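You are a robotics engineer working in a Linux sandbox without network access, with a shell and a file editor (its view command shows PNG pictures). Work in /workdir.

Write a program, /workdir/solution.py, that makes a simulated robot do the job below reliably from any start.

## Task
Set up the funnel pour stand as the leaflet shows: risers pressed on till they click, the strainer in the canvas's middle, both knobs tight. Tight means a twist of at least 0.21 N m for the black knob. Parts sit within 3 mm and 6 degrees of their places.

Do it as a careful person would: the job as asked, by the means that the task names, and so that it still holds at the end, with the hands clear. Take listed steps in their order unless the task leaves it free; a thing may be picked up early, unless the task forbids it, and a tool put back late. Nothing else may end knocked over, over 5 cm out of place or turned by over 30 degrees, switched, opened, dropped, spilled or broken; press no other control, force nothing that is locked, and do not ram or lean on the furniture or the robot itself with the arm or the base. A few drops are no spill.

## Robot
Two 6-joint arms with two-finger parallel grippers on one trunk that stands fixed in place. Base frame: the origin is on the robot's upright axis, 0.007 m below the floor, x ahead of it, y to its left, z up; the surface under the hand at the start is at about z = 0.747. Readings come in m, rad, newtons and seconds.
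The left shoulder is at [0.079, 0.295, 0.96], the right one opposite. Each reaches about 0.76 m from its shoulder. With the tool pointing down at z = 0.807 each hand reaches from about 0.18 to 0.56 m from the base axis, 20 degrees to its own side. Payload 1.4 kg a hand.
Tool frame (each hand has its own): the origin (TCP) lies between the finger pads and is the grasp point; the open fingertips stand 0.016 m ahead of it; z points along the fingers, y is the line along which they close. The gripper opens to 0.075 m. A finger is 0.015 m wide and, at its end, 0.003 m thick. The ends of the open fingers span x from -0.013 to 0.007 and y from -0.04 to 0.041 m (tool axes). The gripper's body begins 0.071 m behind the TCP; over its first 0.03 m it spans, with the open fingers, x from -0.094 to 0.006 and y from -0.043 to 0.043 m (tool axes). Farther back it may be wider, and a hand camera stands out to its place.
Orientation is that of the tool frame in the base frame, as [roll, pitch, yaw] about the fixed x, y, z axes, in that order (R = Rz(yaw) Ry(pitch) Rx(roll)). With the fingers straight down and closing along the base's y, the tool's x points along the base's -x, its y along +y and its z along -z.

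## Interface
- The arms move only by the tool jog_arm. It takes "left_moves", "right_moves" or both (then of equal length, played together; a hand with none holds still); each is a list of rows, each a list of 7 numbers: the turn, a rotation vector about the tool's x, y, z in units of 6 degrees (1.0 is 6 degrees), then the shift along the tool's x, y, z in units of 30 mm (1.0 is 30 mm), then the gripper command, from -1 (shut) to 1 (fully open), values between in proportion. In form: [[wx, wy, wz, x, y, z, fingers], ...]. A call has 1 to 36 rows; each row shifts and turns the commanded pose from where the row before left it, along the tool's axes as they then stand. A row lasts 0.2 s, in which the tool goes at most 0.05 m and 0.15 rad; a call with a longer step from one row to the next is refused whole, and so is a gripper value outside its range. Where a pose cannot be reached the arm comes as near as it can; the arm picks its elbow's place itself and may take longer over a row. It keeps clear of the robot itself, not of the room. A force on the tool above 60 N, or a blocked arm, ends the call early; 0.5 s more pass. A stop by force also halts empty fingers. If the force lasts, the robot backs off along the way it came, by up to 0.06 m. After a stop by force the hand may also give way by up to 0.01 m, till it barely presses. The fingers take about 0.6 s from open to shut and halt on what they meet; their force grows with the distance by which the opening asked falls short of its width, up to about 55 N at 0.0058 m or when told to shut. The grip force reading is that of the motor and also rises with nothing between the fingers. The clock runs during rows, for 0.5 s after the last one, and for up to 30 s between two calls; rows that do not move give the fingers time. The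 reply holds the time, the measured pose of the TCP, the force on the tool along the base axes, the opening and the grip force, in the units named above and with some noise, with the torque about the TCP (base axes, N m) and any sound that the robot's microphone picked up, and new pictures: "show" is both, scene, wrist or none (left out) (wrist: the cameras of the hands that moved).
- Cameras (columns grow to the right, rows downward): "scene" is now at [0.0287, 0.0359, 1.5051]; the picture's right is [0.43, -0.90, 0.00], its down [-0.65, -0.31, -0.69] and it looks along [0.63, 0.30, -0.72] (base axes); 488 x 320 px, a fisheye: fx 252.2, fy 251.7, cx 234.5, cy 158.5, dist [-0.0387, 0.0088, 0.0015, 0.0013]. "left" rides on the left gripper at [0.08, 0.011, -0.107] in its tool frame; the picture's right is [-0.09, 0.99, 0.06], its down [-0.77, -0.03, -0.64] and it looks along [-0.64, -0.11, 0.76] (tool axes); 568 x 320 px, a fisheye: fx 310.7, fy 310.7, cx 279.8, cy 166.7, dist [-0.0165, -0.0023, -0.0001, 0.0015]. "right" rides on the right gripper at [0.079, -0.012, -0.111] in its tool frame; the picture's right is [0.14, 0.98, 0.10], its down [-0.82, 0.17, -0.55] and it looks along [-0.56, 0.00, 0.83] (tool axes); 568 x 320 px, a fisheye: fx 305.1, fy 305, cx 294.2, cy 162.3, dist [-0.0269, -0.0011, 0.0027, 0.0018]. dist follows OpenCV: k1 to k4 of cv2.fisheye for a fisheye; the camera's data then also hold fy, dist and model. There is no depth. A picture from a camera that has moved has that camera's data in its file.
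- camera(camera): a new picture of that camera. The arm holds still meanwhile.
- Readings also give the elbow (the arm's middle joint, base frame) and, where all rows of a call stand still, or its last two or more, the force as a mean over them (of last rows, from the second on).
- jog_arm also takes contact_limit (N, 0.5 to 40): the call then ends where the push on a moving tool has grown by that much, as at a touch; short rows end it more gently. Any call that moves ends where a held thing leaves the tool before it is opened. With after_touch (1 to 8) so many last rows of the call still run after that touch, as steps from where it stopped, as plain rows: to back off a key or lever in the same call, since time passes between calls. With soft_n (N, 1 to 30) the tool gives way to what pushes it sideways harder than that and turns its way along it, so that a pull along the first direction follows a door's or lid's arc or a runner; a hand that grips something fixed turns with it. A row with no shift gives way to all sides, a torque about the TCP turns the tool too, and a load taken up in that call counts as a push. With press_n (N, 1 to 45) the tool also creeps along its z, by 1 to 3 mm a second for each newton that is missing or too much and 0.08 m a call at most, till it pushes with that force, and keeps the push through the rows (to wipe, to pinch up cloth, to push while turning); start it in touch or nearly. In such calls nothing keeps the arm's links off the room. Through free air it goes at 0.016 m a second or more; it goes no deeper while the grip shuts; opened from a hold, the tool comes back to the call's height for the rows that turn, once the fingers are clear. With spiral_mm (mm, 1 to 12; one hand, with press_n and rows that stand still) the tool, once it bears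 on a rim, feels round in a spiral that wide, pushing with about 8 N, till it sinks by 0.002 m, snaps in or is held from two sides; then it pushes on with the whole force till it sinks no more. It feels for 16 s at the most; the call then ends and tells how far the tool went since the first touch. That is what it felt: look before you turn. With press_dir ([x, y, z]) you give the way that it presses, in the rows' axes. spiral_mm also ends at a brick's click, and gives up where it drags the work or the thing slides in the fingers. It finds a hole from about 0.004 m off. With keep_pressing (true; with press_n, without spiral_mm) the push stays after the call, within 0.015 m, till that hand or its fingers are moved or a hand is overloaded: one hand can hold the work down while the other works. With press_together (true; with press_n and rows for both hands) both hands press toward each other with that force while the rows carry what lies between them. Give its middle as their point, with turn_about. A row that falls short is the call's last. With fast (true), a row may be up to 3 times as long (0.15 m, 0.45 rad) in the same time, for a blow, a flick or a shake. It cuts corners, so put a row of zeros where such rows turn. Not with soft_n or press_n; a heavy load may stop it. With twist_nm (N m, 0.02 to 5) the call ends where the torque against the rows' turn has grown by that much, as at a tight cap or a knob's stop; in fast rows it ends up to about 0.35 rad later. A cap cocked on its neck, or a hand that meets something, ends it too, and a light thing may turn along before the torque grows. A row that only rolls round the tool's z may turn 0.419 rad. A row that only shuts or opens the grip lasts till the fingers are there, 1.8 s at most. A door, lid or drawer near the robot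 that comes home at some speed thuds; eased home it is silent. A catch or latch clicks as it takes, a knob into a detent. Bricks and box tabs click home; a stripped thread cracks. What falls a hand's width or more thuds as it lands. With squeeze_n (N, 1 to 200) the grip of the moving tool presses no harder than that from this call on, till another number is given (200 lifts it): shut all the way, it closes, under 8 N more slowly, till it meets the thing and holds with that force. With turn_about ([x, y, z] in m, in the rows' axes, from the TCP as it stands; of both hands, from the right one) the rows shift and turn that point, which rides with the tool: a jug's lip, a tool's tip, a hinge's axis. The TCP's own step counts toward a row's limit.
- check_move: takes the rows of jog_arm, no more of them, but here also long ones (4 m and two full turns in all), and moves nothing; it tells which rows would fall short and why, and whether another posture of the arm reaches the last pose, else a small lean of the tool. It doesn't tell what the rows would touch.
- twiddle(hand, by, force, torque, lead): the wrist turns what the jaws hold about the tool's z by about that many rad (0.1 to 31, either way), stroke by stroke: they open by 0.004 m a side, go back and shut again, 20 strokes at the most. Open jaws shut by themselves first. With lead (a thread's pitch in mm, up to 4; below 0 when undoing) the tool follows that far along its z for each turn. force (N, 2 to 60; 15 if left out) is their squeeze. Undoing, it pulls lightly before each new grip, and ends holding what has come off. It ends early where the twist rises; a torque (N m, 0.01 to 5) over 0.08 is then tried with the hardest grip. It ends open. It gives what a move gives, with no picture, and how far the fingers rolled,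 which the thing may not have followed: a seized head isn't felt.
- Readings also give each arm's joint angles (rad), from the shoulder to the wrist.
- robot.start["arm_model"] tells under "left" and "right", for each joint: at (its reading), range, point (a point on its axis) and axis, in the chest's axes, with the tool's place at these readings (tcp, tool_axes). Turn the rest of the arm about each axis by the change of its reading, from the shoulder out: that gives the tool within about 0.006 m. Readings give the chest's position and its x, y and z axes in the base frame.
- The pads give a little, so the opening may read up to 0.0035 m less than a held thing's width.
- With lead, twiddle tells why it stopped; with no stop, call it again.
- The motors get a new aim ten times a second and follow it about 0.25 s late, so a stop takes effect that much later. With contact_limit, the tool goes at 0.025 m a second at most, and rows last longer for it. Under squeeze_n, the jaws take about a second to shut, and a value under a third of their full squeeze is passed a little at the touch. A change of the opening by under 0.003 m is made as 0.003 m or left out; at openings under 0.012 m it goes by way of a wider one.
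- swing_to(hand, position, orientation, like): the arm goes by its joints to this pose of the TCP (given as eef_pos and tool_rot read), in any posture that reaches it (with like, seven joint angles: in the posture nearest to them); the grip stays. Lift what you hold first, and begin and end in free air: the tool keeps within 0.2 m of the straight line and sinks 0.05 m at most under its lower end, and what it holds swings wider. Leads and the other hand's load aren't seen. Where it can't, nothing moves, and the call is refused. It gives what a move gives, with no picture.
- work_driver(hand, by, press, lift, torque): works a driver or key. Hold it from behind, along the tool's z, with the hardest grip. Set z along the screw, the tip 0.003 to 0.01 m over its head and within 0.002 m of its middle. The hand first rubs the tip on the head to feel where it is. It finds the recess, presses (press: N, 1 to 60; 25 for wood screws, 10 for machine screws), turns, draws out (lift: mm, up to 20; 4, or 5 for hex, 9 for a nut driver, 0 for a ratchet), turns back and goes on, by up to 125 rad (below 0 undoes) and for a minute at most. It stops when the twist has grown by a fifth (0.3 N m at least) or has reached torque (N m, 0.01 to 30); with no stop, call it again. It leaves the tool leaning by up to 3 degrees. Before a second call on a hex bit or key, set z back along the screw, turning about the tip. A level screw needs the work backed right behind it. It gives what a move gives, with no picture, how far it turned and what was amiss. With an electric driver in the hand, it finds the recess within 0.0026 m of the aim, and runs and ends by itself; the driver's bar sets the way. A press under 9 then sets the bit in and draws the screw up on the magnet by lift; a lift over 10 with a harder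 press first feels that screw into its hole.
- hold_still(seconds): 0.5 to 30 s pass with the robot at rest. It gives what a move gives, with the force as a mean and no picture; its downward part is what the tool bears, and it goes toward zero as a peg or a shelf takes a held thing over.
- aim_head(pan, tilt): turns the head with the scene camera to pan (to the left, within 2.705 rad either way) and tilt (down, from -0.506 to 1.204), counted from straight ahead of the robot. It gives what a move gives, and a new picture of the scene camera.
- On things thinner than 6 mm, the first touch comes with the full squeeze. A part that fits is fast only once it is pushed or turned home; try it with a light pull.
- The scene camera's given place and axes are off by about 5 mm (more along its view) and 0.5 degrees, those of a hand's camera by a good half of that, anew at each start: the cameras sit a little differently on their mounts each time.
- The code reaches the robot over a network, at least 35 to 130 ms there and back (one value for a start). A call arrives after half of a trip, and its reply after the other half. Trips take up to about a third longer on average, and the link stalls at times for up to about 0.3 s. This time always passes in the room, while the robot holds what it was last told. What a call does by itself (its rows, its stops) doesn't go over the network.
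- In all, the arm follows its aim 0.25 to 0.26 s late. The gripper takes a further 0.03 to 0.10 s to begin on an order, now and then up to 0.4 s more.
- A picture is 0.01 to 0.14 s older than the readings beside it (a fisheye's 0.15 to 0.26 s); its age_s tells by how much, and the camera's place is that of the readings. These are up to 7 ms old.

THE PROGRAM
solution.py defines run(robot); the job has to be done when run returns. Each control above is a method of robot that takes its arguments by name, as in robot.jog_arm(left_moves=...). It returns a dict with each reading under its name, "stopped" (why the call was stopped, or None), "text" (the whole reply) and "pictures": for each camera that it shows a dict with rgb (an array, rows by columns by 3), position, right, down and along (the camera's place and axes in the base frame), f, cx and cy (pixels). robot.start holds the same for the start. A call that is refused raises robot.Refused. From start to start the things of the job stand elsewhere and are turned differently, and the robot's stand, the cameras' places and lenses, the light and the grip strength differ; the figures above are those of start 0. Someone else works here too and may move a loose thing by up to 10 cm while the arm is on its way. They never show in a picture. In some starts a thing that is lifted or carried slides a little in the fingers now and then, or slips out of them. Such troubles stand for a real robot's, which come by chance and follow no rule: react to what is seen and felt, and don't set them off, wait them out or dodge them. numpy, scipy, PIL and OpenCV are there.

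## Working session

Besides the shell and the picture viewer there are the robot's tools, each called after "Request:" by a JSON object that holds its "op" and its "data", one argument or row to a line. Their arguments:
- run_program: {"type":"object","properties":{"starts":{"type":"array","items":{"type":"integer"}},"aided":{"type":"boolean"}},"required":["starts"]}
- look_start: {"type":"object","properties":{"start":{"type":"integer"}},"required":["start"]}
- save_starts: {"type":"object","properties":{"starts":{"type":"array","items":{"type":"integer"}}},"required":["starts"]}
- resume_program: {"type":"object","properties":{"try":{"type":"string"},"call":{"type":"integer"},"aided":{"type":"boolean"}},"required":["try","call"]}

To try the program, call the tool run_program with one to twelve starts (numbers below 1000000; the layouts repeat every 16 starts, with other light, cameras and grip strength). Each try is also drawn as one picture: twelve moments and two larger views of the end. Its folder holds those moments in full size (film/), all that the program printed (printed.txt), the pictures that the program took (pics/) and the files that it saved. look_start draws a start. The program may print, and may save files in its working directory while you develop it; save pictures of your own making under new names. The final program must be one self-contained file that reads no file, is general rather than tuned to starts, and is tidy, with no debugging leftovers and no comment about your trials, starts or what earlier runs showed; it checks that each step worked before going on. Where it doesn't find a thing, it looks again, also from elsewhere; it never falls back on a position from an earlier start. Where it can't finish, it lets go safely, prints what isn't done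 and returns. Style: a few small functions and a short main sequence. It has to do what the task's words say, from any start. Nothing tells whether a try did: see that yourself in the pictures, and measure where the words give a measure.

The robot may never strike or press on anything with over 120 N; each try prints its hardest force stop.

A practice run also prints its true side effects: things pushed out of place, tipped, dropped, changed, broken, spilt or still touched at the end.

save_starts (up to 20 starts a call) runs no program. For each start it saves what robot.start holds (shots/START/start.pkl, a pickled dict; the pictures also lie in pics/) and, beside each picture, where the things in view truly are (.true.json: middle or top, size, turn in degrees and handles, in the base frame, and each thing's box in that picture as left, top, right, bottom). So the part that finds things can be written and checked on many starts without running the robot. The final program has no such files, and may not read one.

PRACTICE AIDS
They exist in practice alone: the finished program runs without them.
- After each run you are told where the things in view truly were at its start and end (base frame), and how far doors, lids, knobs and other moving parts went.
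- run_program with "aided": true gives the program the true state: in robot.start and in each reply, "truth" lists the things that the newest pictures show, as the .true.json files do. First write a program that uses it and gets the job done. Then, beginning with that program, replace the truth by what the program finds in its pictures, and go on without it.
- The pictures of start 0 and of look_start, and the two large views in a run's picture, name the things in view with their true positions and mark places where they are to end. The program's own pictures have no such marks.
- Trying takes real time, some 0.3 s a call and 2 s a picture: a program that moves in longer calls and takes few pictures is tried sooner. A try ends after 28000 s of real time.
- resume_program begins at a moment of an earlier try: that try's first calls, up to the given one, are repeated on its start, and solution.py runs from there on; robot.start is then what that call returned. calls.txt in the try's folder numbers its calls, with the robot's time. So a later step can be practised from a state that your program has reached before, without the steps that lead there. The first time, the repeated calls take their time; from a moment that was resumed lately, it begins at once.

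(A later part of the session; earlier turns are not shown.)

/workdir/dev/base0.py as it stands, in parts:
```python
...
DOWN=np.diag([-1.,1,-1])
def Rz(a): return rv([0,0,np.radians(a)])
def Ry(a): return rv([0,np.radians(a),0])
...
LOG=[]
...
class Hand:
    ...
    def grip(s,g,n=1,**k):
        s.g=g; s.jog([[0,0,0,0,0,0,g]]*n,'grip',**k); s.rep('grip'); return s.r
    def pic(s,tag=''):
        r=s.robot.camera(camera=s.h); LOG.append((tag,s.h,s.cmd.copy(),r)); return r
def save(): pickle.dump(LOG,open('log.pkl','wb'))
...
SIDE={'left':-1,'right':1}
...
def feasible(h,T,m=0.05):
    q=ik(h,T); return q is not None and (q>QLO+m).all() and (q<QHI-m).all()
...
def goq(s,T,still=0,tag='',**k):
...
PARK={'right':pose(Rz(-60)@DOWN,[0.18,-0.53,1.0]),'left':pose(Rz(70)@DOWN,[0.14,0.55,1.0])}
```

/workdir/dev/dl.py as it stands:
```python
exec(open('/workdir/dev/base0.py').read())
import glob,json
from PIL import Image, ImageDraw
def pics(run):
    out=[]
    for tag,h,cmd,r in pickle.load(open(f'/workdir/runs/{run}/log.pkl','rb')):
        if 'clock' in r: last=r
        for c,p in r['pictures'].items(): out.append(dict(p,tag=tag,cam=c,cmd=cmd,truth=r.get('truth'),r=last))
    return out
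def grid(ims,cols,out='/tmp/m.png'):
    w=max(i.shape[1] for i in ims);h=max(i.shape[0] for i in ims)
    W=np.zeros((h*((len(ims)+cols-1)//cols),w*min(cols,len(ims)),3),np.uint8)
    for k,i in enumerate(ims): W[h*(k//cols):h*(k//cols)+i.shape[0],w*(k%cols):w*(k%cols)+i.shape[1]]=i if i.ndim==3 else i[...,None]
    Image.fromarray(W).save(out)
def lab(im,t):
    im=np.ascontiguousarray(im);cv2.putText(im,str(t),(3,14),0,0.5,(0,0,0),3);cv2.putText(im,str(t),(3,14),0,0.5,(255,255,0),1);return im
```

View /tmp/m.png

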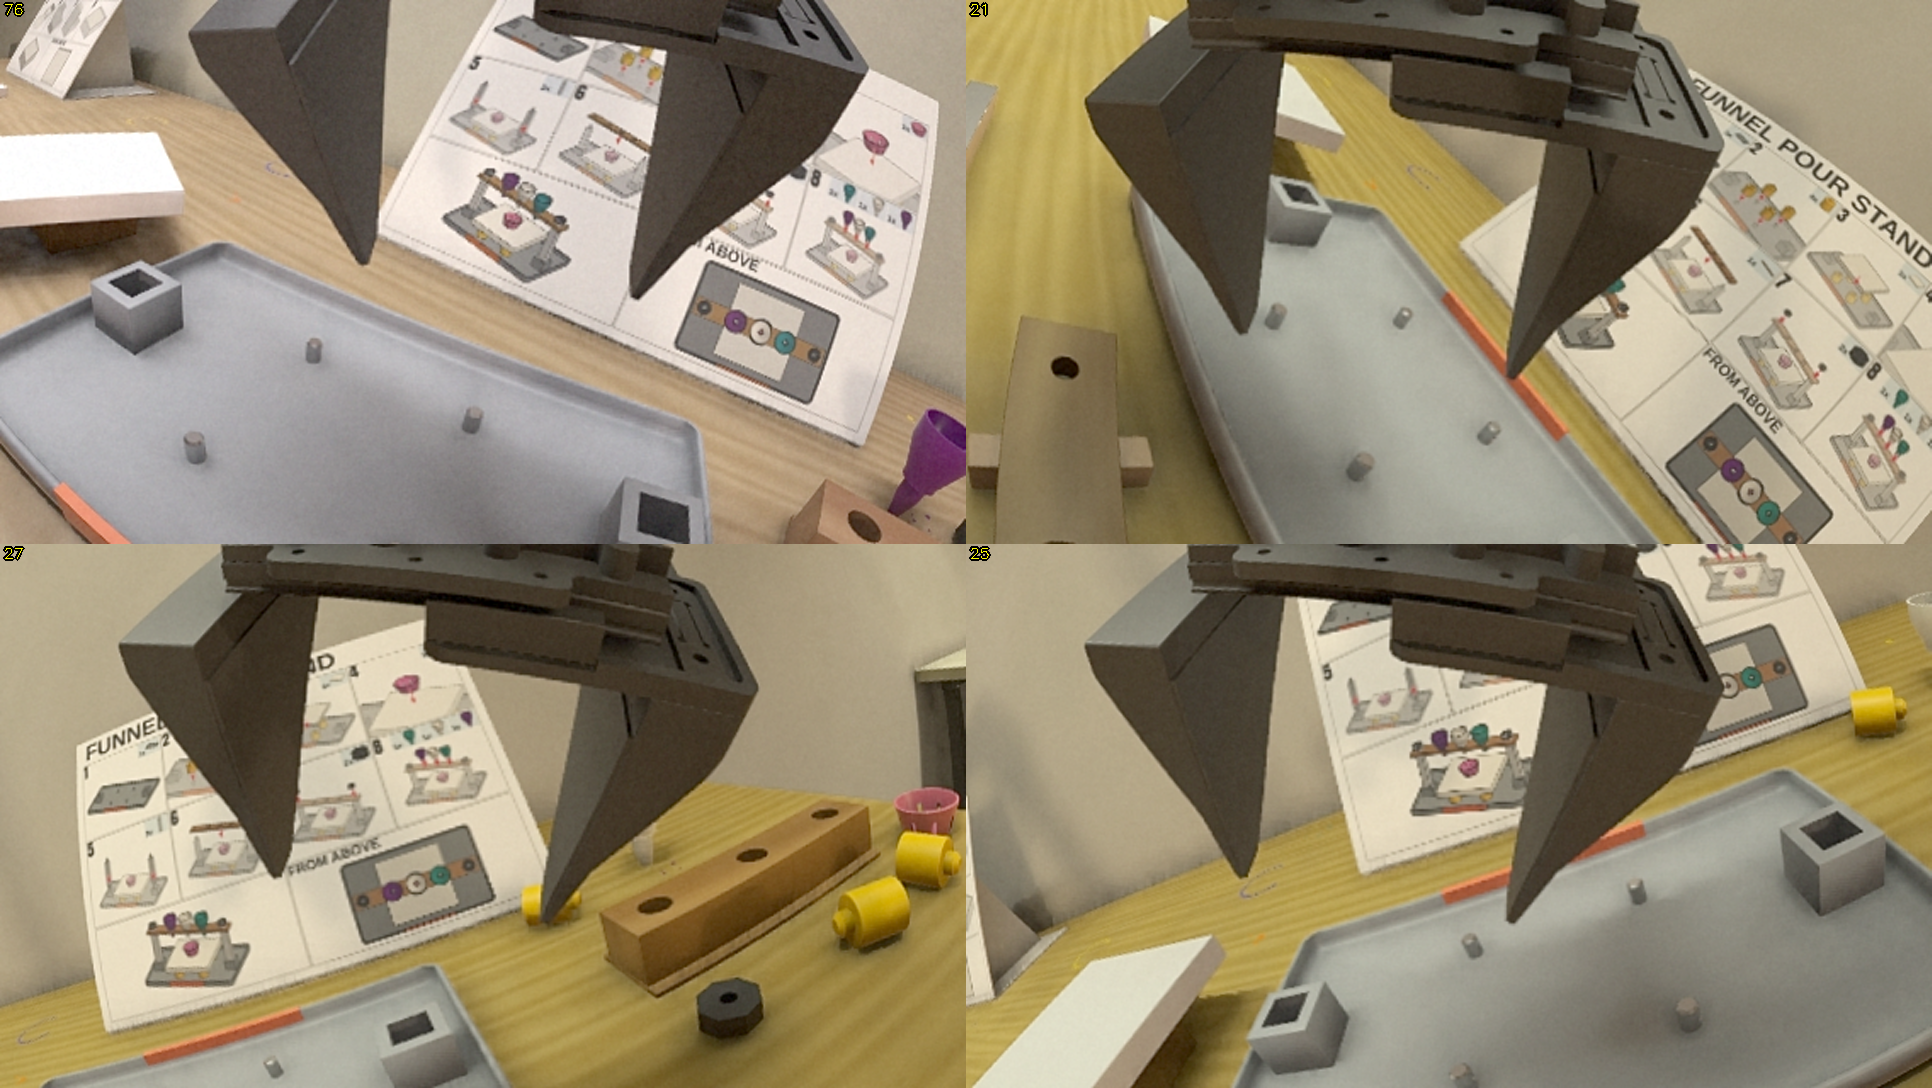

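```bash
mkdir -p /workdir/src; cd /workdir; cat > src/a_geom.py <<'EOF'
import itertools

import cv2
import numpy as np
from scipy.spatial import ConvexHull

cv2.setNumThreads(1)
MM, DEG = 0.001, np.pi / 180
X, Y, Z = np.eye(3)
norm, inv = np.linalg.norm, np.linalg.inv


# ---------------------------------------------------------------- poses

def unit(v):
    return v / np.maximum(norm(v, axis=-1, keepdims=True), 1e-12)


def shift(*offset):
    T = np.eye(4)
    T[:3, 3] = np.ravel(offset)
    return T


def turn(rotvec):
    T = np.eye(4)
    T[:3, :3] = cv2.Rodrigues(np.asarray(rotvec, float))[0]
    return T


def rotvec(T):
    R = T[:3, :3]
    if np.trace(R) > 2.9999:
        return np.array([R[2, 1] - R[1, 2], R[0, 2] - R[2, 0], R[1, 0] - R[0, 1]]) / 2
    return cv2.Rodrigues(np.ascontiguousarray(R))[0].ravel()


def frame(x, y, z, origin=(0, 0, 0)):
    return np.vstack([np.column_stack([x, y, z, origin]), [0, 0, 0, 1]])


def apply(T, points):
    return points @ T[:3, :3].T + T[:3, 3]


def nudged(T, step):
    """T shifted by step[:3] and turned about its own origin by step[3:], both in the outer axes."""
    out = turn(step[3:]) @ T
    out[:3, 3] = T[:3, 3] + step[:3]
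    return out


def gap(A, B):
    """The step that nudges A onto B."""
    return np.concatenate([B[:3, 3] - A[:3, 3], rotvec(B[:3, :3] @ A[:3, :3].T)])


def angle(a, b):
    return np.arccos(np.clip(unit(a) @ unit(b), -1, 1))


# ---------------------------------------------------------------- shapes (given in mm)

def box(x, y, z):
    """Corners of a box; each argument is a (low, high) pair or a half width."""
    spans = [(-s, s) if np.isscalar(s) else s for s in (x, y, z)]
    return np.array(list(itertools.product(*spans)), float)


def ring(radius, z, x=0.0, y=0.0, sides=24):
    a = (np.arange(sides) + 0.5) * 2 * np.pi / sides
    return np.column_stack([x + radius * np.cos(a), y + radius * np.sin(a), np.full(sides, z)])


def lathe(*profile, **where):
    return np.vstack([ring(radius, z, **where) for radius, z in profile])


class Shape:
    """A union of convex pieces, with marks: flat loops (points, outward normal) drawn on it."""

    def __init__(self, pieces, marks=(), step=4.0):
        self.planes, edges = [], []
        for points in pieces:
            hull = ConvexHull(points)
            self.planes.append(np.unique(hull.equations.round(4), axis=0) * [1, 1, 1, MM])
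            normals = hull.equations[:, :3]
            for face, (corners, others) in enumerate(zip(hull.simplices, hull.neighbors)):
                for k, other in enumerate(others):
                    if other > face and normals[face] @ normals[other] < 0.99999:
                        a, b = points[np.delete(corners, k)]
                        edges.append((a, b, normals[face], normals[other], normals[face] @ normals[other] < 0.6))
        for loop, normal in marks:
            edges += [(a, b, normal, normal, True) for a, b in zip(loop, np.roll(loop, 1, axis=0))]
        rows = []
        for a, b, first, second, sharp in edges:
            n = int(np.ceil(norm(b - a) / step))
            rows += [[*(a + (b - a) * (i + 0.5) / n) * MM, *(b - a) / n * MM, *first, *second, sharp] for i in range(n)]
        self.points, self.tangents, self.first, self.second, sharp = np.hsplit(np.array(rows), [3, 6, 9, 12])
        self.sharp = sharp[:, 0] > 0
        self.corners = np.vstack(pieces) * MM
        self.radius = norm(self.corners, axis=1).max()

    def distance(self, points):
        """Roughly how far each point lies outside."""
        return np.min([(points @ p[:, :3].T + p[:, 3]).max(axis=1) for p in self.planes], axis=0)

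    def hides(self, points, eye, grow=-0.3 * MM):
        hidden = np.zeros(len(points), bool)
        for p in self.planes:
            outside = points @ p[:, :3].T + p[:, 3] - grow
            rate = (eye - points) @ p[:, :3].T + 1e-12
            t = -outside / rate
            enter = np.where(rate < 0, t, 0).max(axis=1, initial=0)
            hidden |= enter < np.where(rate > 0, t, 1).min(axis=1, initial=1)
        return hidden

    def outline(self, eye):
        """Indices of the edge samples that show from a place."""
        first, second = (((eye - self.points) * n).sum(axis=1) > 0 for n in (self.first, self.second))
        index = np.flatnonzero((first != second) | (self.sharp & first))
        return index[~self.hides(self.points[index], eye)]


EOF
cat > src/b_view.py <<'EOF'
# ---------------------------------------------------------------- pictures

OPPONENT = np.array([[0.33, 0.33, 0.33], [1.0, -1.0, 0.0], [0.4, 0.4, -0.8]], np.float32)


class View:
    """One picture, with its lens, the camera's pose and the things (shape, pose) that may block it."""

    def __init__(self, picture):
        self.rgb = np.ascontiguousarray(picture["rgb"][..., :3], np.float32)
        self.size = np.array(self.rgb.shape[1::-1])
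        self.focal = np.array([picture["f"], picture.get("fy", picture["f"])])
        self.centre = np.array([picture["cx"], picture["cy"]])
        self.lens = np.r_[np.asarray(picture["dist"])[::-1], 1.0]
        self.pose = frame(picture["right"], picture["down"], picture["along"], picture["position"])
        self.blockers = []
        smooth = cv2.GaussianBlur(self.rgb, (0, 0), 0.8)
        level = cv2.GaussianBlur(self.rgb, (0, 0), 5) + 20
        self.gx, self.gy = (cv2.transform(cv2.Sobel(smooth, -1, a, 1 - a, scale=0.125) / level, OPPONENT)
                            for a in (1, 0))

    def pixels(self, local):
        r = np.maximum(np.hypot(local[..., 0], local[..., 1]), 1e-9)
        theta = np.minimum(np.arctan2(r, local[..., 2]), 1.5)
        return local[..., :2] * (theta * np.polyval(self.lens, theta ** 2) / r)[..., None] * self.focal + self.centre

    def project(self, points):
        return self.pixels(apply(inv(self.pose), points))

    def rays(self, pixels):
        flat = (np.asarray(pixels, float) - self.centre) / self.focal
        theta = bent = norm(flat, axis=-1, keepdims=True)
        for _ in range(5):
            theta = bent / np.polyval(self.lens, theta ** 2)
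        return np.concatenate([unit(flat) * np.sin(theta), np.cos(theta)], axis=-1) @ self.pose[:3, :3].T

    def on_level(self, pixels, z):
        rays = self.rays(pixels)
        return self.pose[:3, 3] + rays * (z - self.pose[2, 3]) / np.minimum(rays[..., 2:], -1e-3)

    def sample(self, image, pixels):
        grid = np.asarray(pixels, np.float32)
        out = cv2.remap(image, grid.reshape(len(grid), -1, 2), None, cv2.INTER_LINEAR, borderMode=cv2.BORDER_REPLICATE)
        return out.reshape(grid.shape[:-1] + image.shape[2:])

    def shows(self, points):
        uv = self.project(points)
        clear = ((uv > 3) & (uv < self.size - 4)).all(axis=1) & (norm((uv - self.centre) / self.focal, axis=1) < 0.98)
        for shape, pose in self.blockers:
            back = inv(pose)
            clear[clear] = ~shape.hides(apply(back, points[clear]), apply(back, self.pose[:3, 3]), 1.0 * MM)
        return clear

    def outline(self, shape, pose):
        """The shape's visible edge samples: own points, pixels, normals in the picture and lengths."""
        index = shape.outline(apply(inv(pose), self.pose[:3, 3]))
        index = index[self.shows(apply(pose, shape.points[index]))]
        points, half = shape.points[index], shape.tangents[index] / 2
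        a, uv, b = self.project(apply(pose, np.array([points - half, points, points + half])))
        return points, uv, unit(b - a) @ [[0, 1], [-1, 0]], np.minimum(norm(b - a, axis=1), 6)

    def edginess(self, pixels, normals):
        """From 0 to 1: how clearly an edge runs across the normals at pixels (samples by places)."""
        gx, gy = self.sample(self.gx, pixels), self.sample(self.gy, pixels)
        nx, ny = normals.T.astype(np.float32)[..., None, None]
        across, along = gx * nx + gy * ny, gx * ny - gy * nx
        size = lambda g: np.sqrt(np.einsum("ijk,ijk->ij", g, g))
        strength = np.maximum(size(across) - 0.7 * size(along), 0)
        return strength / (strength + 0.03)


class Edges:
    """The edges that a picture offers near a shape's outline, and how a pose agrees with them."""

    def __init__(self, view, shape, pose, reach):
        self.view = view
        self.points, self.uv, self.normals, self.length = view.outline(shape, pose)
        steps = np.arange(-reach - 1, reach + 2)
        e = np.zeros((0, len(steps)))
        if len(self.uv):
            e = view.edginess(self.uv[:, None] + self.normals[:, None] * steps[:, None], self.normals)
        before, here, after = e[:, :-2], e[:, 1:-1], e[:, 2:]
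        self.strength = np.where((here >= before) & (here > after), np.maximum(here - 0.12, 0), 0)
        self.offsets = steps[1:-1] + np.clip((after - before) / (4 * here - 2 * before - 2 * after + 1e-6), -0.5, 0.5)

    def travel(self, local_pose):
        return ((self.view.pixels(apply(local_pose, self.points)) - self.uv) * self.normals).sum(axis=1)

    def match(self, travel, width):
        """For each sample: how far off its likeliest edge lies (pixels), and that edge's weight."""
        miss = self.offsets - travel[:, None]
        weight = self.strength * np.exp(-0.5 * (miss / width) ** 2)
        rows, best = np.arange(len(miss)), weight.argmax(axis=1)
        return miss[rows, best], weight[rows, best]


def fit(views, shape, pose, slack, prior=None, widths=(5, 2.5, 1.3)):
    """Fits a shape's edges to pictures. slack is the prior pose's uncertainty (three shifts, three turns).

    Returns the pose, a score from 0 to 1 and the information matrix that the pictures gave."""
    prior = pose if prior is None else prior
    stiffness = np.diag(1 / np.square(slack))
    for width in widths:
        found = [Edges(view, shape, pose, int(2 * width + 2)) for view in views]
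        for _ in range(4):
            info, pull, score, total = np.zeros((6, 6)), np.zeros(6), 0.0, 10.0
            trials = [pose] + [nudged(pose, 1e-5 * e) for e in np.eye(6)]
            for edges in found:
                back = inv(edges.view.pose)
                travel = np.array([edges.travel(back @ T) for T in trials])
                slope = (travel[1:] - travel[0]) / 1e-5
                miss, weight = edges.match(travel[0], width)
                weighted = slope * weight * edges.length / (6 * width ** 2)
                info, pull = info + weighted @ slope.T, pull + weighted @ miss
                score, total = score + weight @ edges.length, total + edges.length.sum()
            pose = nudged(pose, np.linalg.solve(info + stiffness, pull + stiffness @ gap(pose, prior)))
    return pose, score / total, info


def slide(view, shape, pose, reach, count=1):
    """The best shifts of the shape's outline over the picture, as turns about the camera."""
    _, uv, normals, length = view.outline(shape, pose)
    if len(uv) < 8:
        return [np.eye(4)]
    keep = slice(None, None, 1 + len(uv) // 200)
    uv, normals, length = uv[keep], normals[keep], length[keep]
    eye, rays = view.pose[:3, 3], view.rays(uv)
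    middle = unit(rays.mean(axis=0))
    first = unit(np.cross(middle, view.pose[:3, 0]))
    axes = np.array([first, np.cross(middle, first)]) / view.focal[0]
    flow = np.stack([view.project(eye + rays + np.cross(axis, rays)) - uv for axis in axes], axis=1)
    steps = np.arange(-(reach // 2), reach // 2 + 1) * 2.0
    grid = np.stack(np.meshgrid(steps, steps), axis=-1).reshape(-1, 2)
    score = (length @ view.edginess(uv[:, None] + grid @ flow, normals)).reshape(len(steps), -1).astype(np.float32)
    peaks = np.where(score >= cv2.dilate(score, np.ones((5, 5))), score, 0).ravel()
    return [shift(eye) @ turn(grid[i] @ axes) @ shift(-eye) for i in np.argsort(-peaks)[:count]]


EOF
cat > dev/vz.py <<'EOF'
exec(open('/workdir/dev/dl.py').read())
fk0,ik0=fk,ik
import os
for f in sorted(glob.glob('/workdir/src/[a-y]_*.py')): exec(compile(open(f).read(),f,'exec'))
def draw(view,items,scale=2,crop=None,gamma=0.8,flip=True):
    im=cv2.resize(((view.rgb/255)**gamma*255).astype(np.uint8),None,fx=scale,fy=scale,interpolation=cv2.INTER_CUBIC)
    cols=[(255,0,0),(0,255,0),(0,80,255),(255,0,255),(0,255,255)]
    for k,(sh,T) in enumerate(items):
        _,uv,n,l=view.outline(sh,T)
        for u,nn,ll in zip(uv,n,l):
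            t=np.array([nn[1],-nn[0]])*ll*0.2
            a,b=[tuple(int(round(x*16)) for x in (u+s*t+0.5)*scale-0.5) for s in(-1,1)]
            cv2.line(im,a,b,cols[k%5],1,cv2.LINE_AA,4)
    if crop is not None:
        c=(view.project(np.asarray(crop[0]))+.5)*scale;r=int(crop[1]*scale)
        im=cv2.getRectSubPix(im,(2*r,2*r),(float(int(c[0]))+.5,float(int(c[1]))+.5))
    return np.ascontiguousarray(im[::-1,::-1]) if flip and view.size[0]==568 else im
def tpose(t): return shift(t['centre'])@turn(Z*t['yaw']*DEG)
def rrect(a,b,r,z):
    return np.array([[sx*(a-r)+r*np.cos(t),sy*(b-r)+r*np.sin(t),z] for k,(sx,sy) in enumerate([(1,1),(-1,1),(-1,-1),(1,-1)]) for t in k*np.pi/2+np.linspace(0,np.pi/2,5)])
EOF
python3 - <<'EOF'
exec(open('dev/vz.py').read())
def pan(sx=125,so=16,si=10.5,px=45,py=45,pr=3.5,ph=13,rh=12):
    return Shape([box((s*sx-so,s*sx+so),so,(3,34)) for s in(-1,1)]+[lathe((pr,3),(pr,ph),x=a*px,y=b*py,sides=12) for a in(-1,1) for b in(-1,1)]+[box(50,(-95,-91),(0,rh))],
      [(ring(si*2**.5,34,s*sx,0,4),Z) for s in(-1,1)]+[(rrect(155,95,12,rh),Z)])
S=pan()
P=pics('005_start8');ims=[]
for i in [0,4,26,27]:
    p=P[i];v=View(p);t=[t for t in P[0]['truth'] if t['name']=='drip pan'][0];T=tpose(t)@shift(0,0,-.017)
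    t0=time.time();c=[fit([v],S,D@T,[.02]*3+[.1]*3) for D in slide(v,S,T,40,3)];F,s,_=max(c,key=lambda c:c[1])
    print(i,[round(x[1],2) for x in c],gap(T,F)/([MM]*3+[DEG]*3),time.time()-t0)
    ims.append(draw(v,[(S,T),(S,F)],1.7) if i else draw(v,[(S,T),(S,F)],4,(T[:3,3],68)))
grid(ims,2)
EOF
```

```text
0 [np.float64(0.53), np.float64(0.33), np.float64(0.27)] [-0.2343  5.2975  6.4783 -0.0833  0.2071  0.2639] 0.06362032890319824
4 [np.float64(0.46), np.float64(0.31), np.float64(0.22)] [-6.8443 -7.1652  3.0546  0.2539 -4.4636 -4.8433] 0.04435610771179199
26 [np.float64(0.47), np.float64(0.26), np.float64(0.25)] [16.0232  5.9504  8.7634  2.1673 -6.0676 -1.2862] 0.05848407745361328
27 [np.float64(0.47), np.float64(0.25), np.float64(0.23)] [12.6415  1.5486  7.1181  0.3778 -4.6109 -1.5962] 0.0573580265045166
```

View /tmp/m.png

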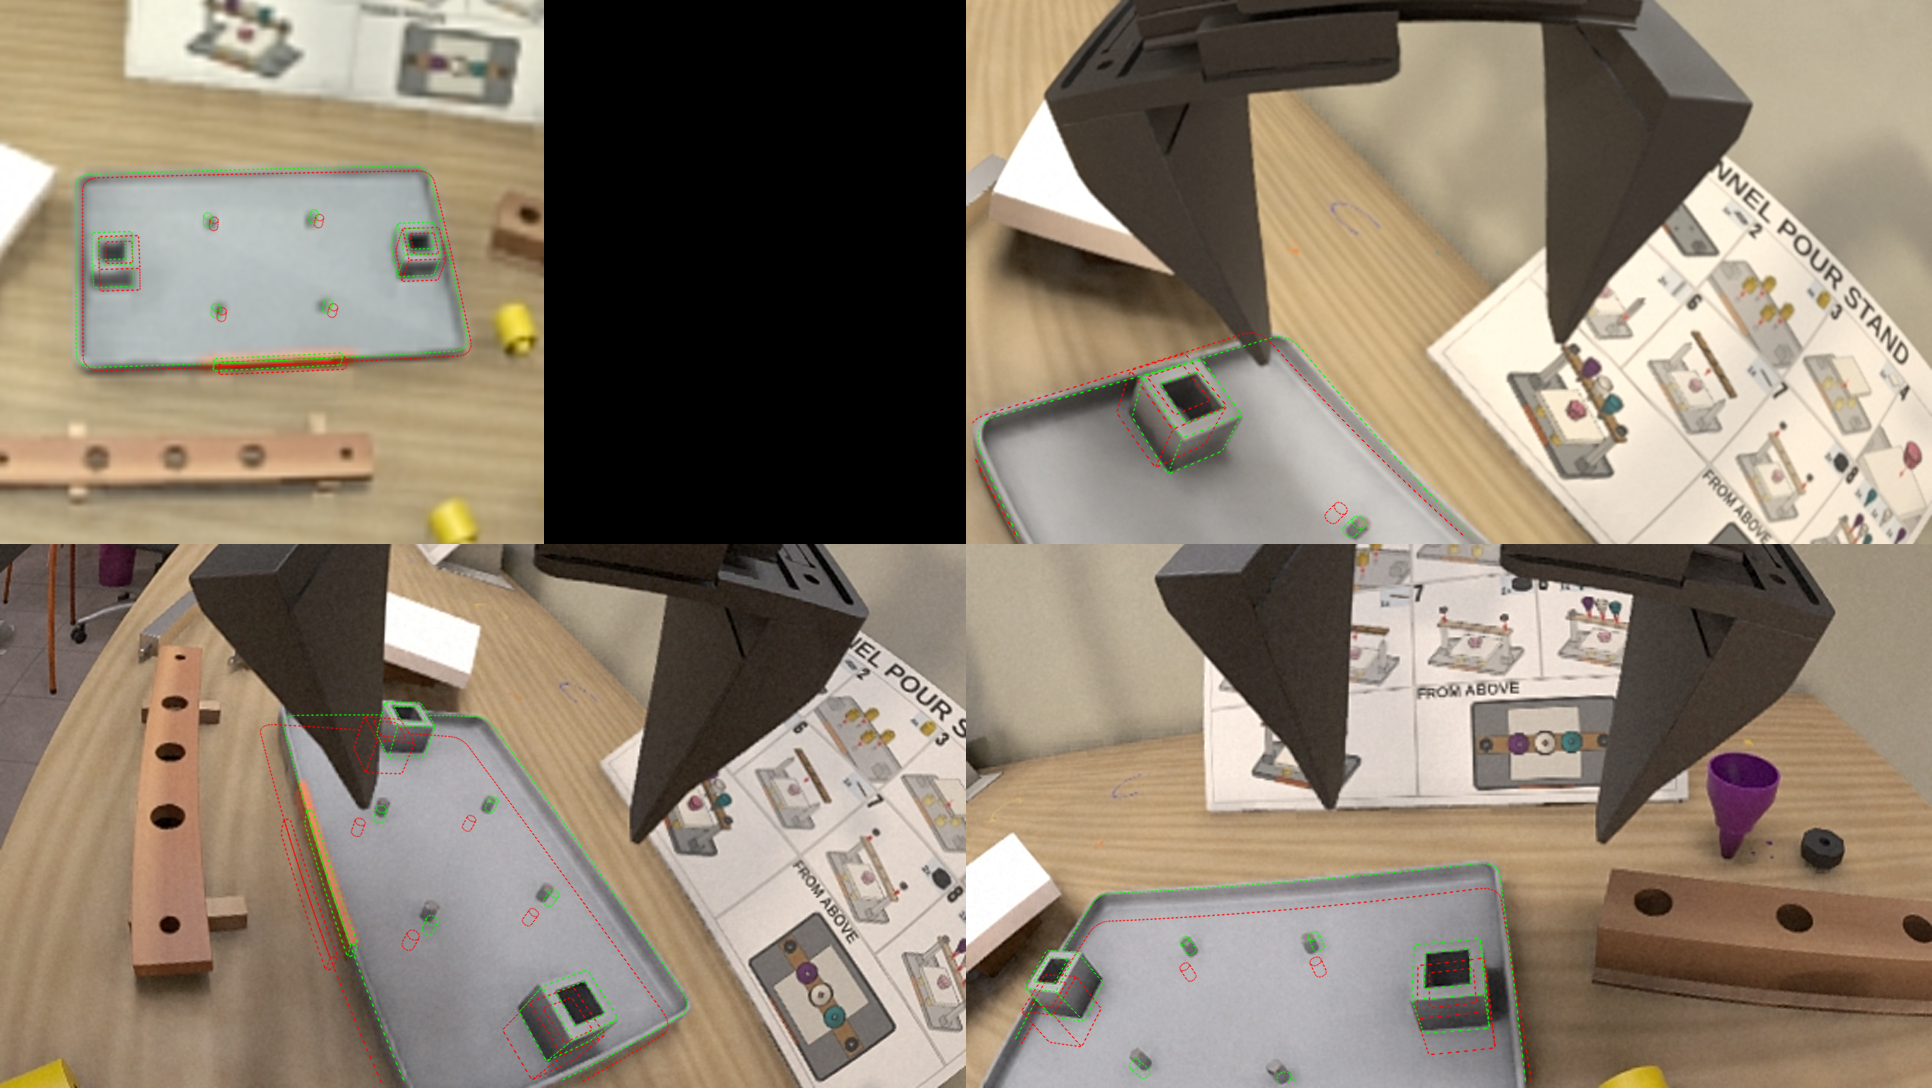

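```bash
cd /workdir; cat > dev/e4.py <<'EOF'
def run(robot):
    H={h:Hand(robot,h) for h in SIDE}
    for h in H:
        a=H[h];a.rep=lambda t='':None
        a.goq(pose(Ry(-60)@DOWN,[0.45,-0.3*SIDE[h],1.2]))
        for g in (1,0,-1,1):
            a.grip(g,5);a.pic('own')
    R=H['right'];L=H['left']
    R.goq(pose(DOWN,[0.36,-0.1,0.98]))
    T=pose(Rz(-80)@Ry(-66)@DOWN,[0.36,0.1,1.02]);print(feasible('left',T))
    L.goq(T)
    for a in (0,90,-70):
        R.goq(pose(Rz(a)@DOWN,np.array([0.40,-0.1,0.98])+Rz(a)@[-0.044,0,0]),still=2);L.pic('cross')
    R.grip(-1,5);L.pic('cross')
    for h in H: H[h].goq(PARK[h])
    for pan,tilt in [(0,0.95),(-0.5,1.0),(0.5,1.0),(0,0.7)]:
        r=robot.aim_head(pan=pan,tilt=tilt); LOG.append(('head','',None,r))
    save()
EOF
cat dev/base0.py dev/e4.py > solution.py
cat > dev/fitpan.py <<'EOF'
exec(open('dev/vz.py').read())
def pan(sx,so,si,px,py,pr,ph,rh,fl,sw,s0,s1,sh,ra,rb,rc):
    return Shape([box((s*sx-so,s*sx+so),so,(fl,34)) for s in(-1,1)]+[lathe((pr,fl),(pr,ph),x=a*px,y=b*py,sides=12) for a in(-1,1) for b in(-1,1)]+[box(sw,(-s0,-s1),(fl,sh))],
      [(ring(si*2**.5,34,s*sx,0,4),Z) for s in(-1,1)]+[(rrect(ra,rb,rc,rh),Z)])
par=dict(sx=125,so=17,si=10.5,px=45,py=45,pr=4,ph=15,rh=12,fl=4,sw=55,s0=95,s1=91,sh=13,ra=154.5,rb=94.5,rc=10)
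D=[]
S=pan(**par)
for run in (0,2,7,8):
    P=pics(f'005_start{run}');t=[t for t in P[0]['truth'] if t['name']=='drip pan'][0];T=tpose(t)@shift(0,0,-.017)
    for p in P:
        if p['tag']!='pan':continue
        v=View(p);F,s,_=max([fit([v],S,d@T,[.02]*3+[.1]*3,widths=(8,5,2.5,1.3)) for d in slide(v,S,T,40,3)],key=lambda c:c[1])
        if s>0.4 and v.outline(S,F)[3].sum()>900: D.append([v,F,s])
D.sort(key=lambda d:-d[2]);D=D[:30]
def total(par,keep=False):
    S=pan(**par);tot=0
    for d in D:
        F,s,_=fit([d[0]],S,d[1],[.02]*3+[.1]*3,widths=(2,1.0) if keep else (1.0,));tot+=s
        if keep:d[1]=F
    return tot/len(D)
for st in (1,1,0.5,0.5,0.25):
    total(par,True);b=total(par)
    for k in par:
        if k=='ra':continue
        for sg in(1,-1):
            q=dict(par);q[k]+=sg*st;s=total(q)
            if s>b: b=s;par=q;break
    print(b,par,flush=True)
S=pan(**par)
grid([draw(d[0],[(S,d[1])],1.7) for d in D[:4]],2)
EOF
time python3 dev/fitpan.py
```

```text
0.45386937481109035 {'sx': 125, 'so': 17, 'si': 10.5, 'px': 44, 'py': 44, 'pr': 3, 'ph': 14, 'rh': 13, 'fl': 5, 'sw': 56, 's0': 95, 's1': 90, 'sh': 13, 'ra': 154.5, 'rb': 95.5, 'rc': 11}
0.46766113402843235 {'sx': 125, 'so': 17, 'si': 10.5, 'px': 43, 'py': 43, 'pr': 2, 'ph': 13, 'rh': 13, 'fl': 6, 'sw': 57, 's0': 95, 's1': 90, 'sh': 14, 'ra': 154.5, 'rb': 95.5, 'rc': 12}
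0.4782897242998615 {'sx': 125, 'so': 17, 'si': 10.0, 'px': 43, 'py': 42.5, 'pr': 1.5, 'ph': 12.5, 'rh': 13.5, 'fl': 6.5, 'sw': 57.5, 's0': 95.5, 's1': 90, 'sh': 14.5, 'ra': 154.5, 'rb': 95.5, 'rc': 12.5}
0.4885554417561681 {'sx': 125, 'so': 17, 'si': 10.0, 'px': 43.5, 'py': 42.0, 'pr': 1.0, 'ph': 12.0, 'rh': 14.0, 'fl': 7.0, 'sw': 58.0, 's0': 95.5, 's1': 90, 'sh': 15.0, 'ra': 154.5, 'rb': 95.5, 'rc': 13.0}
0.49594624701161244 {'sx': 125, 'so': 16.75, 'si': 10.0, 'px': 43.75, 'py': 41.75, 'pr': 0.75, 'ph': 11.75, 'rh': 14.25, 'fl': 7.25, 'sw': 58.0, 's0': 95.25, 's1': 90, 'sh': 15.25, 'ra': 154.5, 'rb': 95.25, 'rc': 13.0}
real	0m23.692s
user	0m23.093s
sys	0m0.523s
```

Request:
{"op": "run_program", "data": {
  "starts": [1,2,8],
  "aided": true
}}

```text
start 1: the program ran to its end; ended at 52 s after 34 calls; force stops 0; side effects: none; picture: runs/006_start1/film.png
truly, at the start (base frame, m): drip pan middle [0.449, -0.011, 0.755], turned -84.0 degrees; primed canvas middle [0.558, 0.295, 0.783], turned -59.0 degrees; pink strainer middle [0.336, -0.405, 0.75], turned -5.0 degrees; square post middle [0.231, 0.208, 0.748], turned 91.0 degrees; square post middle [0.433, 0.294, 0.748], turned 85.0 degrees; oak bridge middle [0.292, 0.024, 0.757], turned 94.0 degrees; purple funnel middle [0.457, -0.293, 0.771], turned 121.0 degrees; white funnel middle [0.362, -0.317, 0.771], turned -126.0 degrees; teal funnel middle [0.279, -0.271, 0.771], turned -99.0 degrees; yellow riser middle [0.674, -0.313, 0.753], turned 117.0 degrees; yellow riser middle [0.378, -0.241, 0.753], turned 19.0 degrees; yellow riser middle [0.615, -0.202, 0.753], turned 173.0 degrees; yellow riser middle [0.321, -0.166, 0.753], turned -106.0 degrees; black knob middle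 [0.279, -0.438, 0.746], turned -90.0 degrees; black knob middle [0.468, -0.424, 0.746], turned -11.0 degrees; wooden trestle middle [0.292, 0.024, 0.745], turned -86.0 degrees
truly, at the end (base frame, m): drip pan middle [0.449, -0.011, 0.755], turned -84.0 degrees; primed canvas middle [0.558, 0.295, 0.783], turned -59.0 degrees; pink strainer middle [0.336, -0.405, 0.75], turned -5.0 degrees; square post middle [0.231, 0.208, 0.748], turned 91.0 degrees; square post middle [0.433, 0.294, 0.748], turned 85.0 degrees; oak bridge middle [0.292, 0.024, 0.757], turned 94.0 degrees; purple funnel middle [0.457, -0.293, 0.771], turned 121.0 degrees; white funnel middle [0.362, -0.317, 0.771], turned -126.0 degrees; teal funnel middle [0.279, -0.271, 0.771], turned -99.0 degrees; yellow riser middle [0.674, -0.313, 0.753], turned 117.0 degrees; yellow riser middle [0.378, -0.241, 0.753], turned 19.0 degrees; yellow riser middle [0.615, -0.202, 0.753], turned 173.0 degrees; yellow riser middle [0.321, -0.166, 0.753], turned -106.0 degrees; black knob middle [0.279, -0.438, 0.746], turned -90.0 degrees; black knob middle [0.468, -0.424, 0.746], turned -11.0 degrees; white box lid flap middle [0.331, 0.804, 0.739], turned to 0.0 degrees (shut 90.0, open 0.0)
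truly, parts that move: white box lid flap turns from 90 (shut) to 0 (open) degrees: 0 at the start, 0 to 0 on the way, 0 at the end
True

start 2: the program ran to its end; ended at 52 s after 34 calls; force stops 0; side effects: none; picture: runs/006_start2/film.png
truly, at the start (base frame, m): drip pan middle [0.591, 0.04, 0.766], turned 88.0 degrees; primed canvas middle [0.595, 0.316, 0.794], turned 83.0 degrees; pink strainer middle [0.535, -0.452, 0.762], turned 41.0 degrees; square post middle [0.399, 0.198, 0.759], turned 81.0 degrees; square post middle [0.538, 0.314, 0.759], turned 81.0 degrees; oak bridge middle [0.416, -0.071, 0.768], turned 76.0 degrees; purple funnel middle [0.41, -0.302, 0.782], turned 19.0 degrees; white funnel middle [0.723, -0.312, 0.782], turned -8.0 degrees; teal funnel middle [0.341, -0.282, 0.782], turned -96.0 degrees; yellow riser middle [0.504, -0.305, 0.764], turned 62.0 degrees; yellow riser middle [0.7, -0.214, 0.764], turned -128.0 degrees; yellow riser middle [0.499, -0.378, 0.764], turned -177.0 degrees; yellow riser middle [0.405, -0.43, 0.764], turned -156.0 degrees; black knob middle [0.518, -0.212, 0.757], turned -149.0 degrees; black knob middle [0.325, -0.182, 0.757], turned -24.0 degrees; wooden trestle middle [0.43, -0.064, 0.756], turned -96.0 degrees
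truly, at the end (base frame, m): drip pan middle [0.591, 0.04, 0.766], turned 88.0 degrees; primed canvas middle [0.595, 0.316, 0.794], turned 83.0 degrees; pink strainer middle [0.535, -0.452, 0.762], turned 41.0 degrees; square post middle [0.399, 0.198, 0.759], turned 81.0 degrees; square post middle [0.538, 0.314, 0.759], turned 81.0 degrees; oak bridge middle [0.416, -0.071, 0.768], turned 76.0 degrees; purple funnel middle [0.41, -0.302, 0.782], turned 19.0 degrees; white funnel middle [0.723, -0.312, 0.782], turned -8.0 degrees; teal funnel middle [0.341, -0.282, 0.782], turned -96.0 degrees; yellow riser middle [0.504, -0.305, 0.764], turned 62.0 degrees; yellow riser middle [0.7, -0.214, 0.764], turned -128.0 degrees; yellow riser middle [0.499, -0.378, 0.764], turned -177.0 degrees; yellow riser middle [0.405, -0.43, 0.764], turned -156.0 degrees; black knob middle [0.518, -0.212, 0.757], turned -149.0 degrees; black knob middle [0.325, -0.182, 0.757], turned -24.0 degrees
True

start 8: the program ran to its end; ended at 51 s after 34 calls; force stops 0; side effects: none; picture: runs/006_start8/film.png
truly, at the start (base frame, m): drip pan middle [0.538, -0.104, 0.761], turned -88.0 degrees; primed canvas middle [0.577, 0.169, 0.789], turned 61.0 degrees; pink strainer middle [0.262, -0.434, 0.757], turned -8.0 degrees; square post middle [0.345, 0.198, 0.754], turned 72.0 degrees; square post middle [0.454, 0.172, 0.754], turned 44.0 degrees; oak bridge middle [0.36, -0.025, 0.763], turned 90.0 degrees; purple funnel middle [0.635, -0.41, 0.777], turned -163.0 degrees; white funnel middle [0.329, -0.442, 0.777], turned -25.0 degrees; teal funnel middle [0.433, -0.563, 0.777], turned 68.0 degrees; yellow riser middle [0.463, -0.305, 0.759],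 turned -171.0 degrees; yellow riser middle [0.317, -0.326, 0.759], turned -103.0 degrees; yellow riser middle [0.297, -0.228, 0.759], turned -160.0 degrees; yellow riser middle [0.38, -0.499, 0.759], turned -92.0 degrees; black knob middle [0.267, -0.532, 0.752], turned -85.0 degrees; black knob middle [0.615, -0.476, 0.752], turned -141.0 degrees; wooden trestle middle [0.367, -0.044, 0.751], turned -88.0 degrees
truly, at the end (base frame, m): drip pan middle [0.538, -0.104, 0.761], turned -88.0 degrees; primed canvas middle [0.577, 0.169, 0.789], turned 61.0 degrees; pink strainer middle [0.262, -0.434, 0.757], turned -8.0 degrees; square post middle [0.345, 0.198, 0.754], turned 72.0 degrees; square post middle [0.454, 0.172, 0.754], turned 44.0 degrees; oak bridge middle [0.36, -0.025, 0.763], turned 90.0 degrees; purple funnel middle [0.635, -0.41, 0.777], turned -163.0 degrees; white funnel middle [0.329, -0.442, 0.777], turned -25.0 degrees; teal funnel middle [0.433, -0.563, 0.777], turned 68.0 degrees; yellow riser middle [0.463, -0.305, 0.759], turned -171.0 degrees; yellow riser middle [0.317, -0.326, 0.759], turned -103.0 degrees; yellow riser middle [0.297, -0.228, 0.759], turned -160.0 degrees; yellow riser middle [0.38, -0.499, 0.759], turned -92.0 degrees; black knob middle [0.267, -0.532, 0.752], turned -85.0 degrees; black knob middle [0.615, -0.476, 0.752], turned -141.0 degrees; funnel stand middle [0.541, -0.402, 0.762], turned -111.0 degrees
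True
```

View /tmp/m.png

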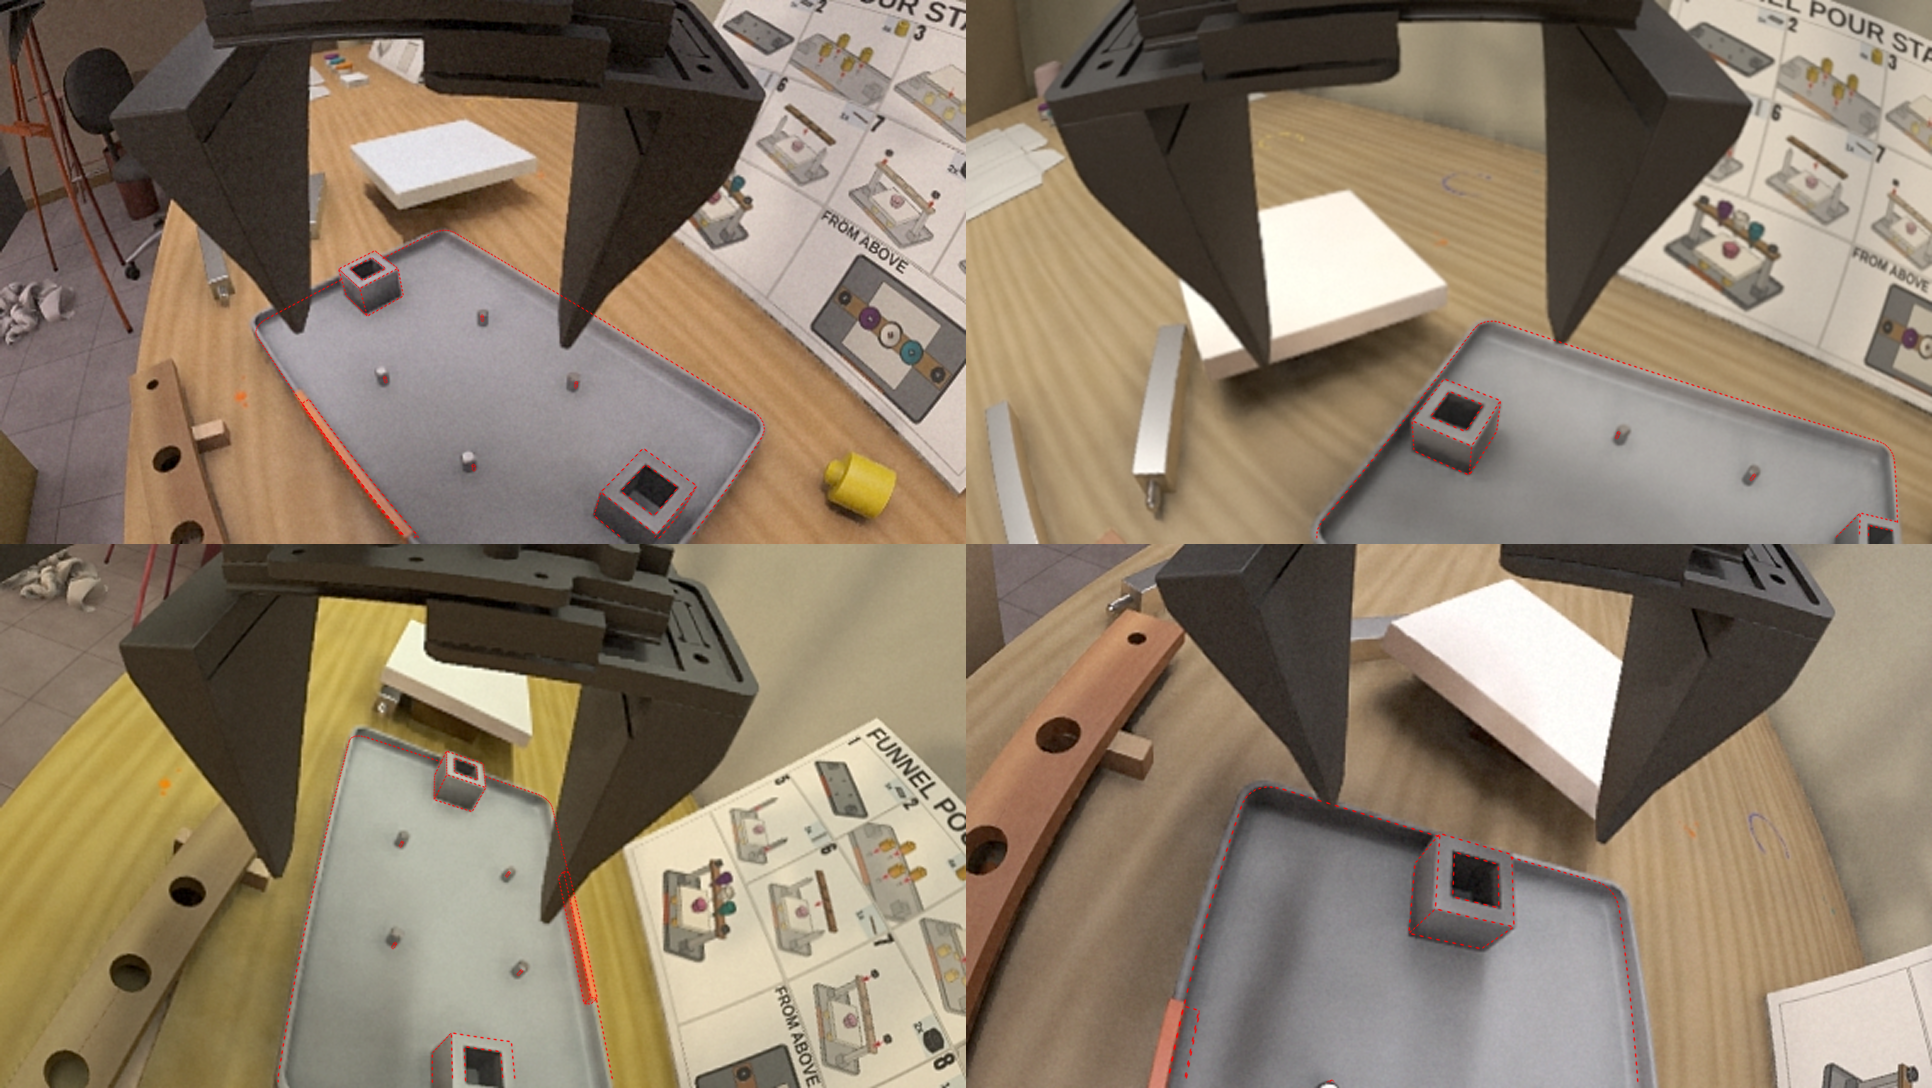

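```bash
cd /workdir; python3 - <<'EOF'
import re
s=open('src/a_geom.py').read()
s=s.replace('''"""A union of convex pieces, with marks: flat loops (points, outward normal) drawn on it."""''','''"""A union of convex pieces. Marks are flat loops (points, outward normal) on it; open shells hide nothing."""''')
s=s.replace("def __init__(self, pieces, marks=(), step=4.0):","def __init__(self, pieces, marks=(), shells=(), step=4.0):")
s=s.replace("        for points in pieces:\n","        for points in [*pieces, *shells]:\n")
s=s.replace("        for loop, normal in marks:","        del self.planes[len(pieces):]\n        for loop, normal in marks:")
s=s.replace("np.vstack(pieces) * MM","np.vstack([*pieces, *shells]) * MM").replace("np.ceil(norm(b - a) / step)","np.ceil(norm(b - a) / step - 0.01)")
open('src/a_geom.py','w').write(s)
EOF
cat >> dev/vz.py <<'EOF'
from scipy.spatial import cKDTree
def bundle(make,par,D,fixed=(),widths=(4,4,3,3,2,2,1.5,1.5,1.2,1.2,1,1),slack=[.02]*3+[.1]*3,sig=3.0):
    """D: list of [views, pose, prior]"""
    keys=[k for k in par if k not in fixed];par=dict(par)
    for w in widths:
        S=make(**par);dP=[]
        for k in keys:
            S2=make(**dict(par,**{k:par[k]+0.002}));d=(S2.points[cKDTree(S2.points).query(S.points)[1]]-S.points)/0.002
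            d[norm(d,axis=1)>0.004]=0;dP.append(d)
        tree=cKDTree(S.points);H=np.eye(len(keys))/sig**2;g=np.zeros(len(keys));sc=[]
        for d in D:
            d[1],s,_=fit(d[0],S,d[1],slack,d[2] if len(d)>2 else None,(w,));sc.append(s);T=d[1]
            A=np.zeros((6+len(keys),)*2);A[:6,:6]=np.diag(1/np.square(slack));b=np.zeros(len(A))
            if len(d)>2:b[:6]=A[:6,:6]@gap(T,d[2])
            for v in d[0]:
                e=Edges(v,S,T,int(2*w+2));B=inv(v.pose)
                if not len(e.uv):continue
                idx=tree.query(e.points)[1]
                J=[e.travel(B@nudged(T,1e-5*x))/1e-5 for x in np.eye(6)]
                J+=[((v.project(apply(T,e.points+0.01*x[idx]))-e.uv)*e.normals).sum(1)/0.01 for x in dP]
                J=np.array(J);m,wt=e.match(np.zeros(len(idx)),w);W=J*wt*e.length/(6*w*w);A+=W@J.T;b+=W@m
            K=A[6:,:6]@inv(A[:6,:6]);H+=A[6:,6:]-K@A[:6,6:];g+=b[6:]-K@b[:6]
        for k,x in zip(keys,np.linalg.solve(H,g)): par[k]=round(float(par[k]+1.5*x),2)
    print(round(np.mean(sc),3),par);return par,sc
EOF
cat > dev/fitpan.py <<'EOF'
exec(open('dev/vz.py').read())
def pan(sx,so,si,px,py,pr,ph,rh,fl,sw,s0,s1,sh,ra,rb,rc,br,sb):
    return Shape([box((s*sx-so,s*sx+so),so,(fl,34)) for s in(-1,1)]+[lathe((pr,fl),(pr,ph),x=a*px,y=b*py,sides=12) for a in(-1,1) for b in(-1,1)]+[box(sw,(-s0,-s1),(sb,sh))],
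      [(ring(si*2**.5,34,s*sx,0,4),Z) for s in(-1,1)],[np.vstack([rrect(ra-br+br*np.cos(t),rb-br+br*np.cos(t),rc-br+br*np.cos(t),rh+br*np.sin(t)) for t in np.linspace(-np.pi/2,np.pi/2,7)])])
par=dict(sx=125,so=18,si=10.5,px=44,py=44,pr=4,ph=15,rh=13,fl=4,sw=60,s0=96,s1=90,sh=15,ra=155,rb=95,rc=13,br=2,sb=2)
D=[]
S=pan(**par)
for run in (0,2,7,8):
    P=pics(f'005_start{run}');t=[t for t in P[0]['truth'] if t['name']=='drip pan'][0];T=tpose(t)@shift(0,0,-.017)
    for p in P:
        if p['tag']!='pan':continue
        v=View(p);F,s,_=max([fit([v],S,d@T,[.02]*3+[.1]*3,widths=(8,5,2.5,1.3)) for d in slide(v,S,T,40,3)],key=lambda c:c[1])
        if s>0.38 and v.outline(S,F)[3].sum()>900: D.append([[v],F])
print(len(D))
for k in range(3): par,sc=bundle(pan,par,D,['sx'])
S=pan(**par)
grid([draw(d[0][0],[(S,d[1])],1.7) for d in D[8::9][:4]],2)
EOF
time python3 dev/fitpan.py
python3 - <<'EOF'
exec(open('dev/vz.py').read())
P=pics('006_start2');Q=pics('006_start1')
grid([draw(View(p),[],1.1,gamma=0.6) for p in P[4:7]+P[8:12]]+[draw(View(Q[12]),[],4,([0.73,0,0.83],44))],3,'/tmp/m2.png')
EOF
```

```text
49
0.531 {'sx': 125, 'so': 16.98, 'si': 10.28, 'px': 41.92, 'py': 42.0, 'pr': 4.07, 'ph': 18.21, 'rh': 19.34, 'fl': 8.56, 'sw': 59.78, 's0': 95.37, 's1': 90.26, 'sh': 19.87, 'ra': 151.75, 'rb': 94.61, 'rc': 13.57, 'br': 1.24, 'sb': 11.55}
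0.531 {'sx': 125, 'so': 16.97, 'si': 10.28, 'px': 41.92, 'py': 42.01, 'pr': 4.07, 'ph': 18.2, 'rh': 19.35, 'fl': 8.55, 'sw': 59.76, 's0': 95.37, 's1': 90.26, 'sh': 19.87, 'ra': 151.74, 'rb': 94.62, 'rc': 13.4, 'br': 1.23, 'sb': 11.54}
0.531 {'sx': 125, 'so': 16.97, 'si': 10.28, 'px': 41.92, 'py': 42.01, 'pr': 4.07, 'ph': 18.2, 'rh': 19.35, 'fl': 8.55, 'sw': 59.76, 's0': 95.37, 's1': 90.26, 'sh': 19.87, 'ra': 151.74, 'rb': 94.62, 'rc': 13.4, 'br': 1.22, 'sb': 11.54}
real	0m40.940s
user	0m40.435s
sys	0m0.622s
```

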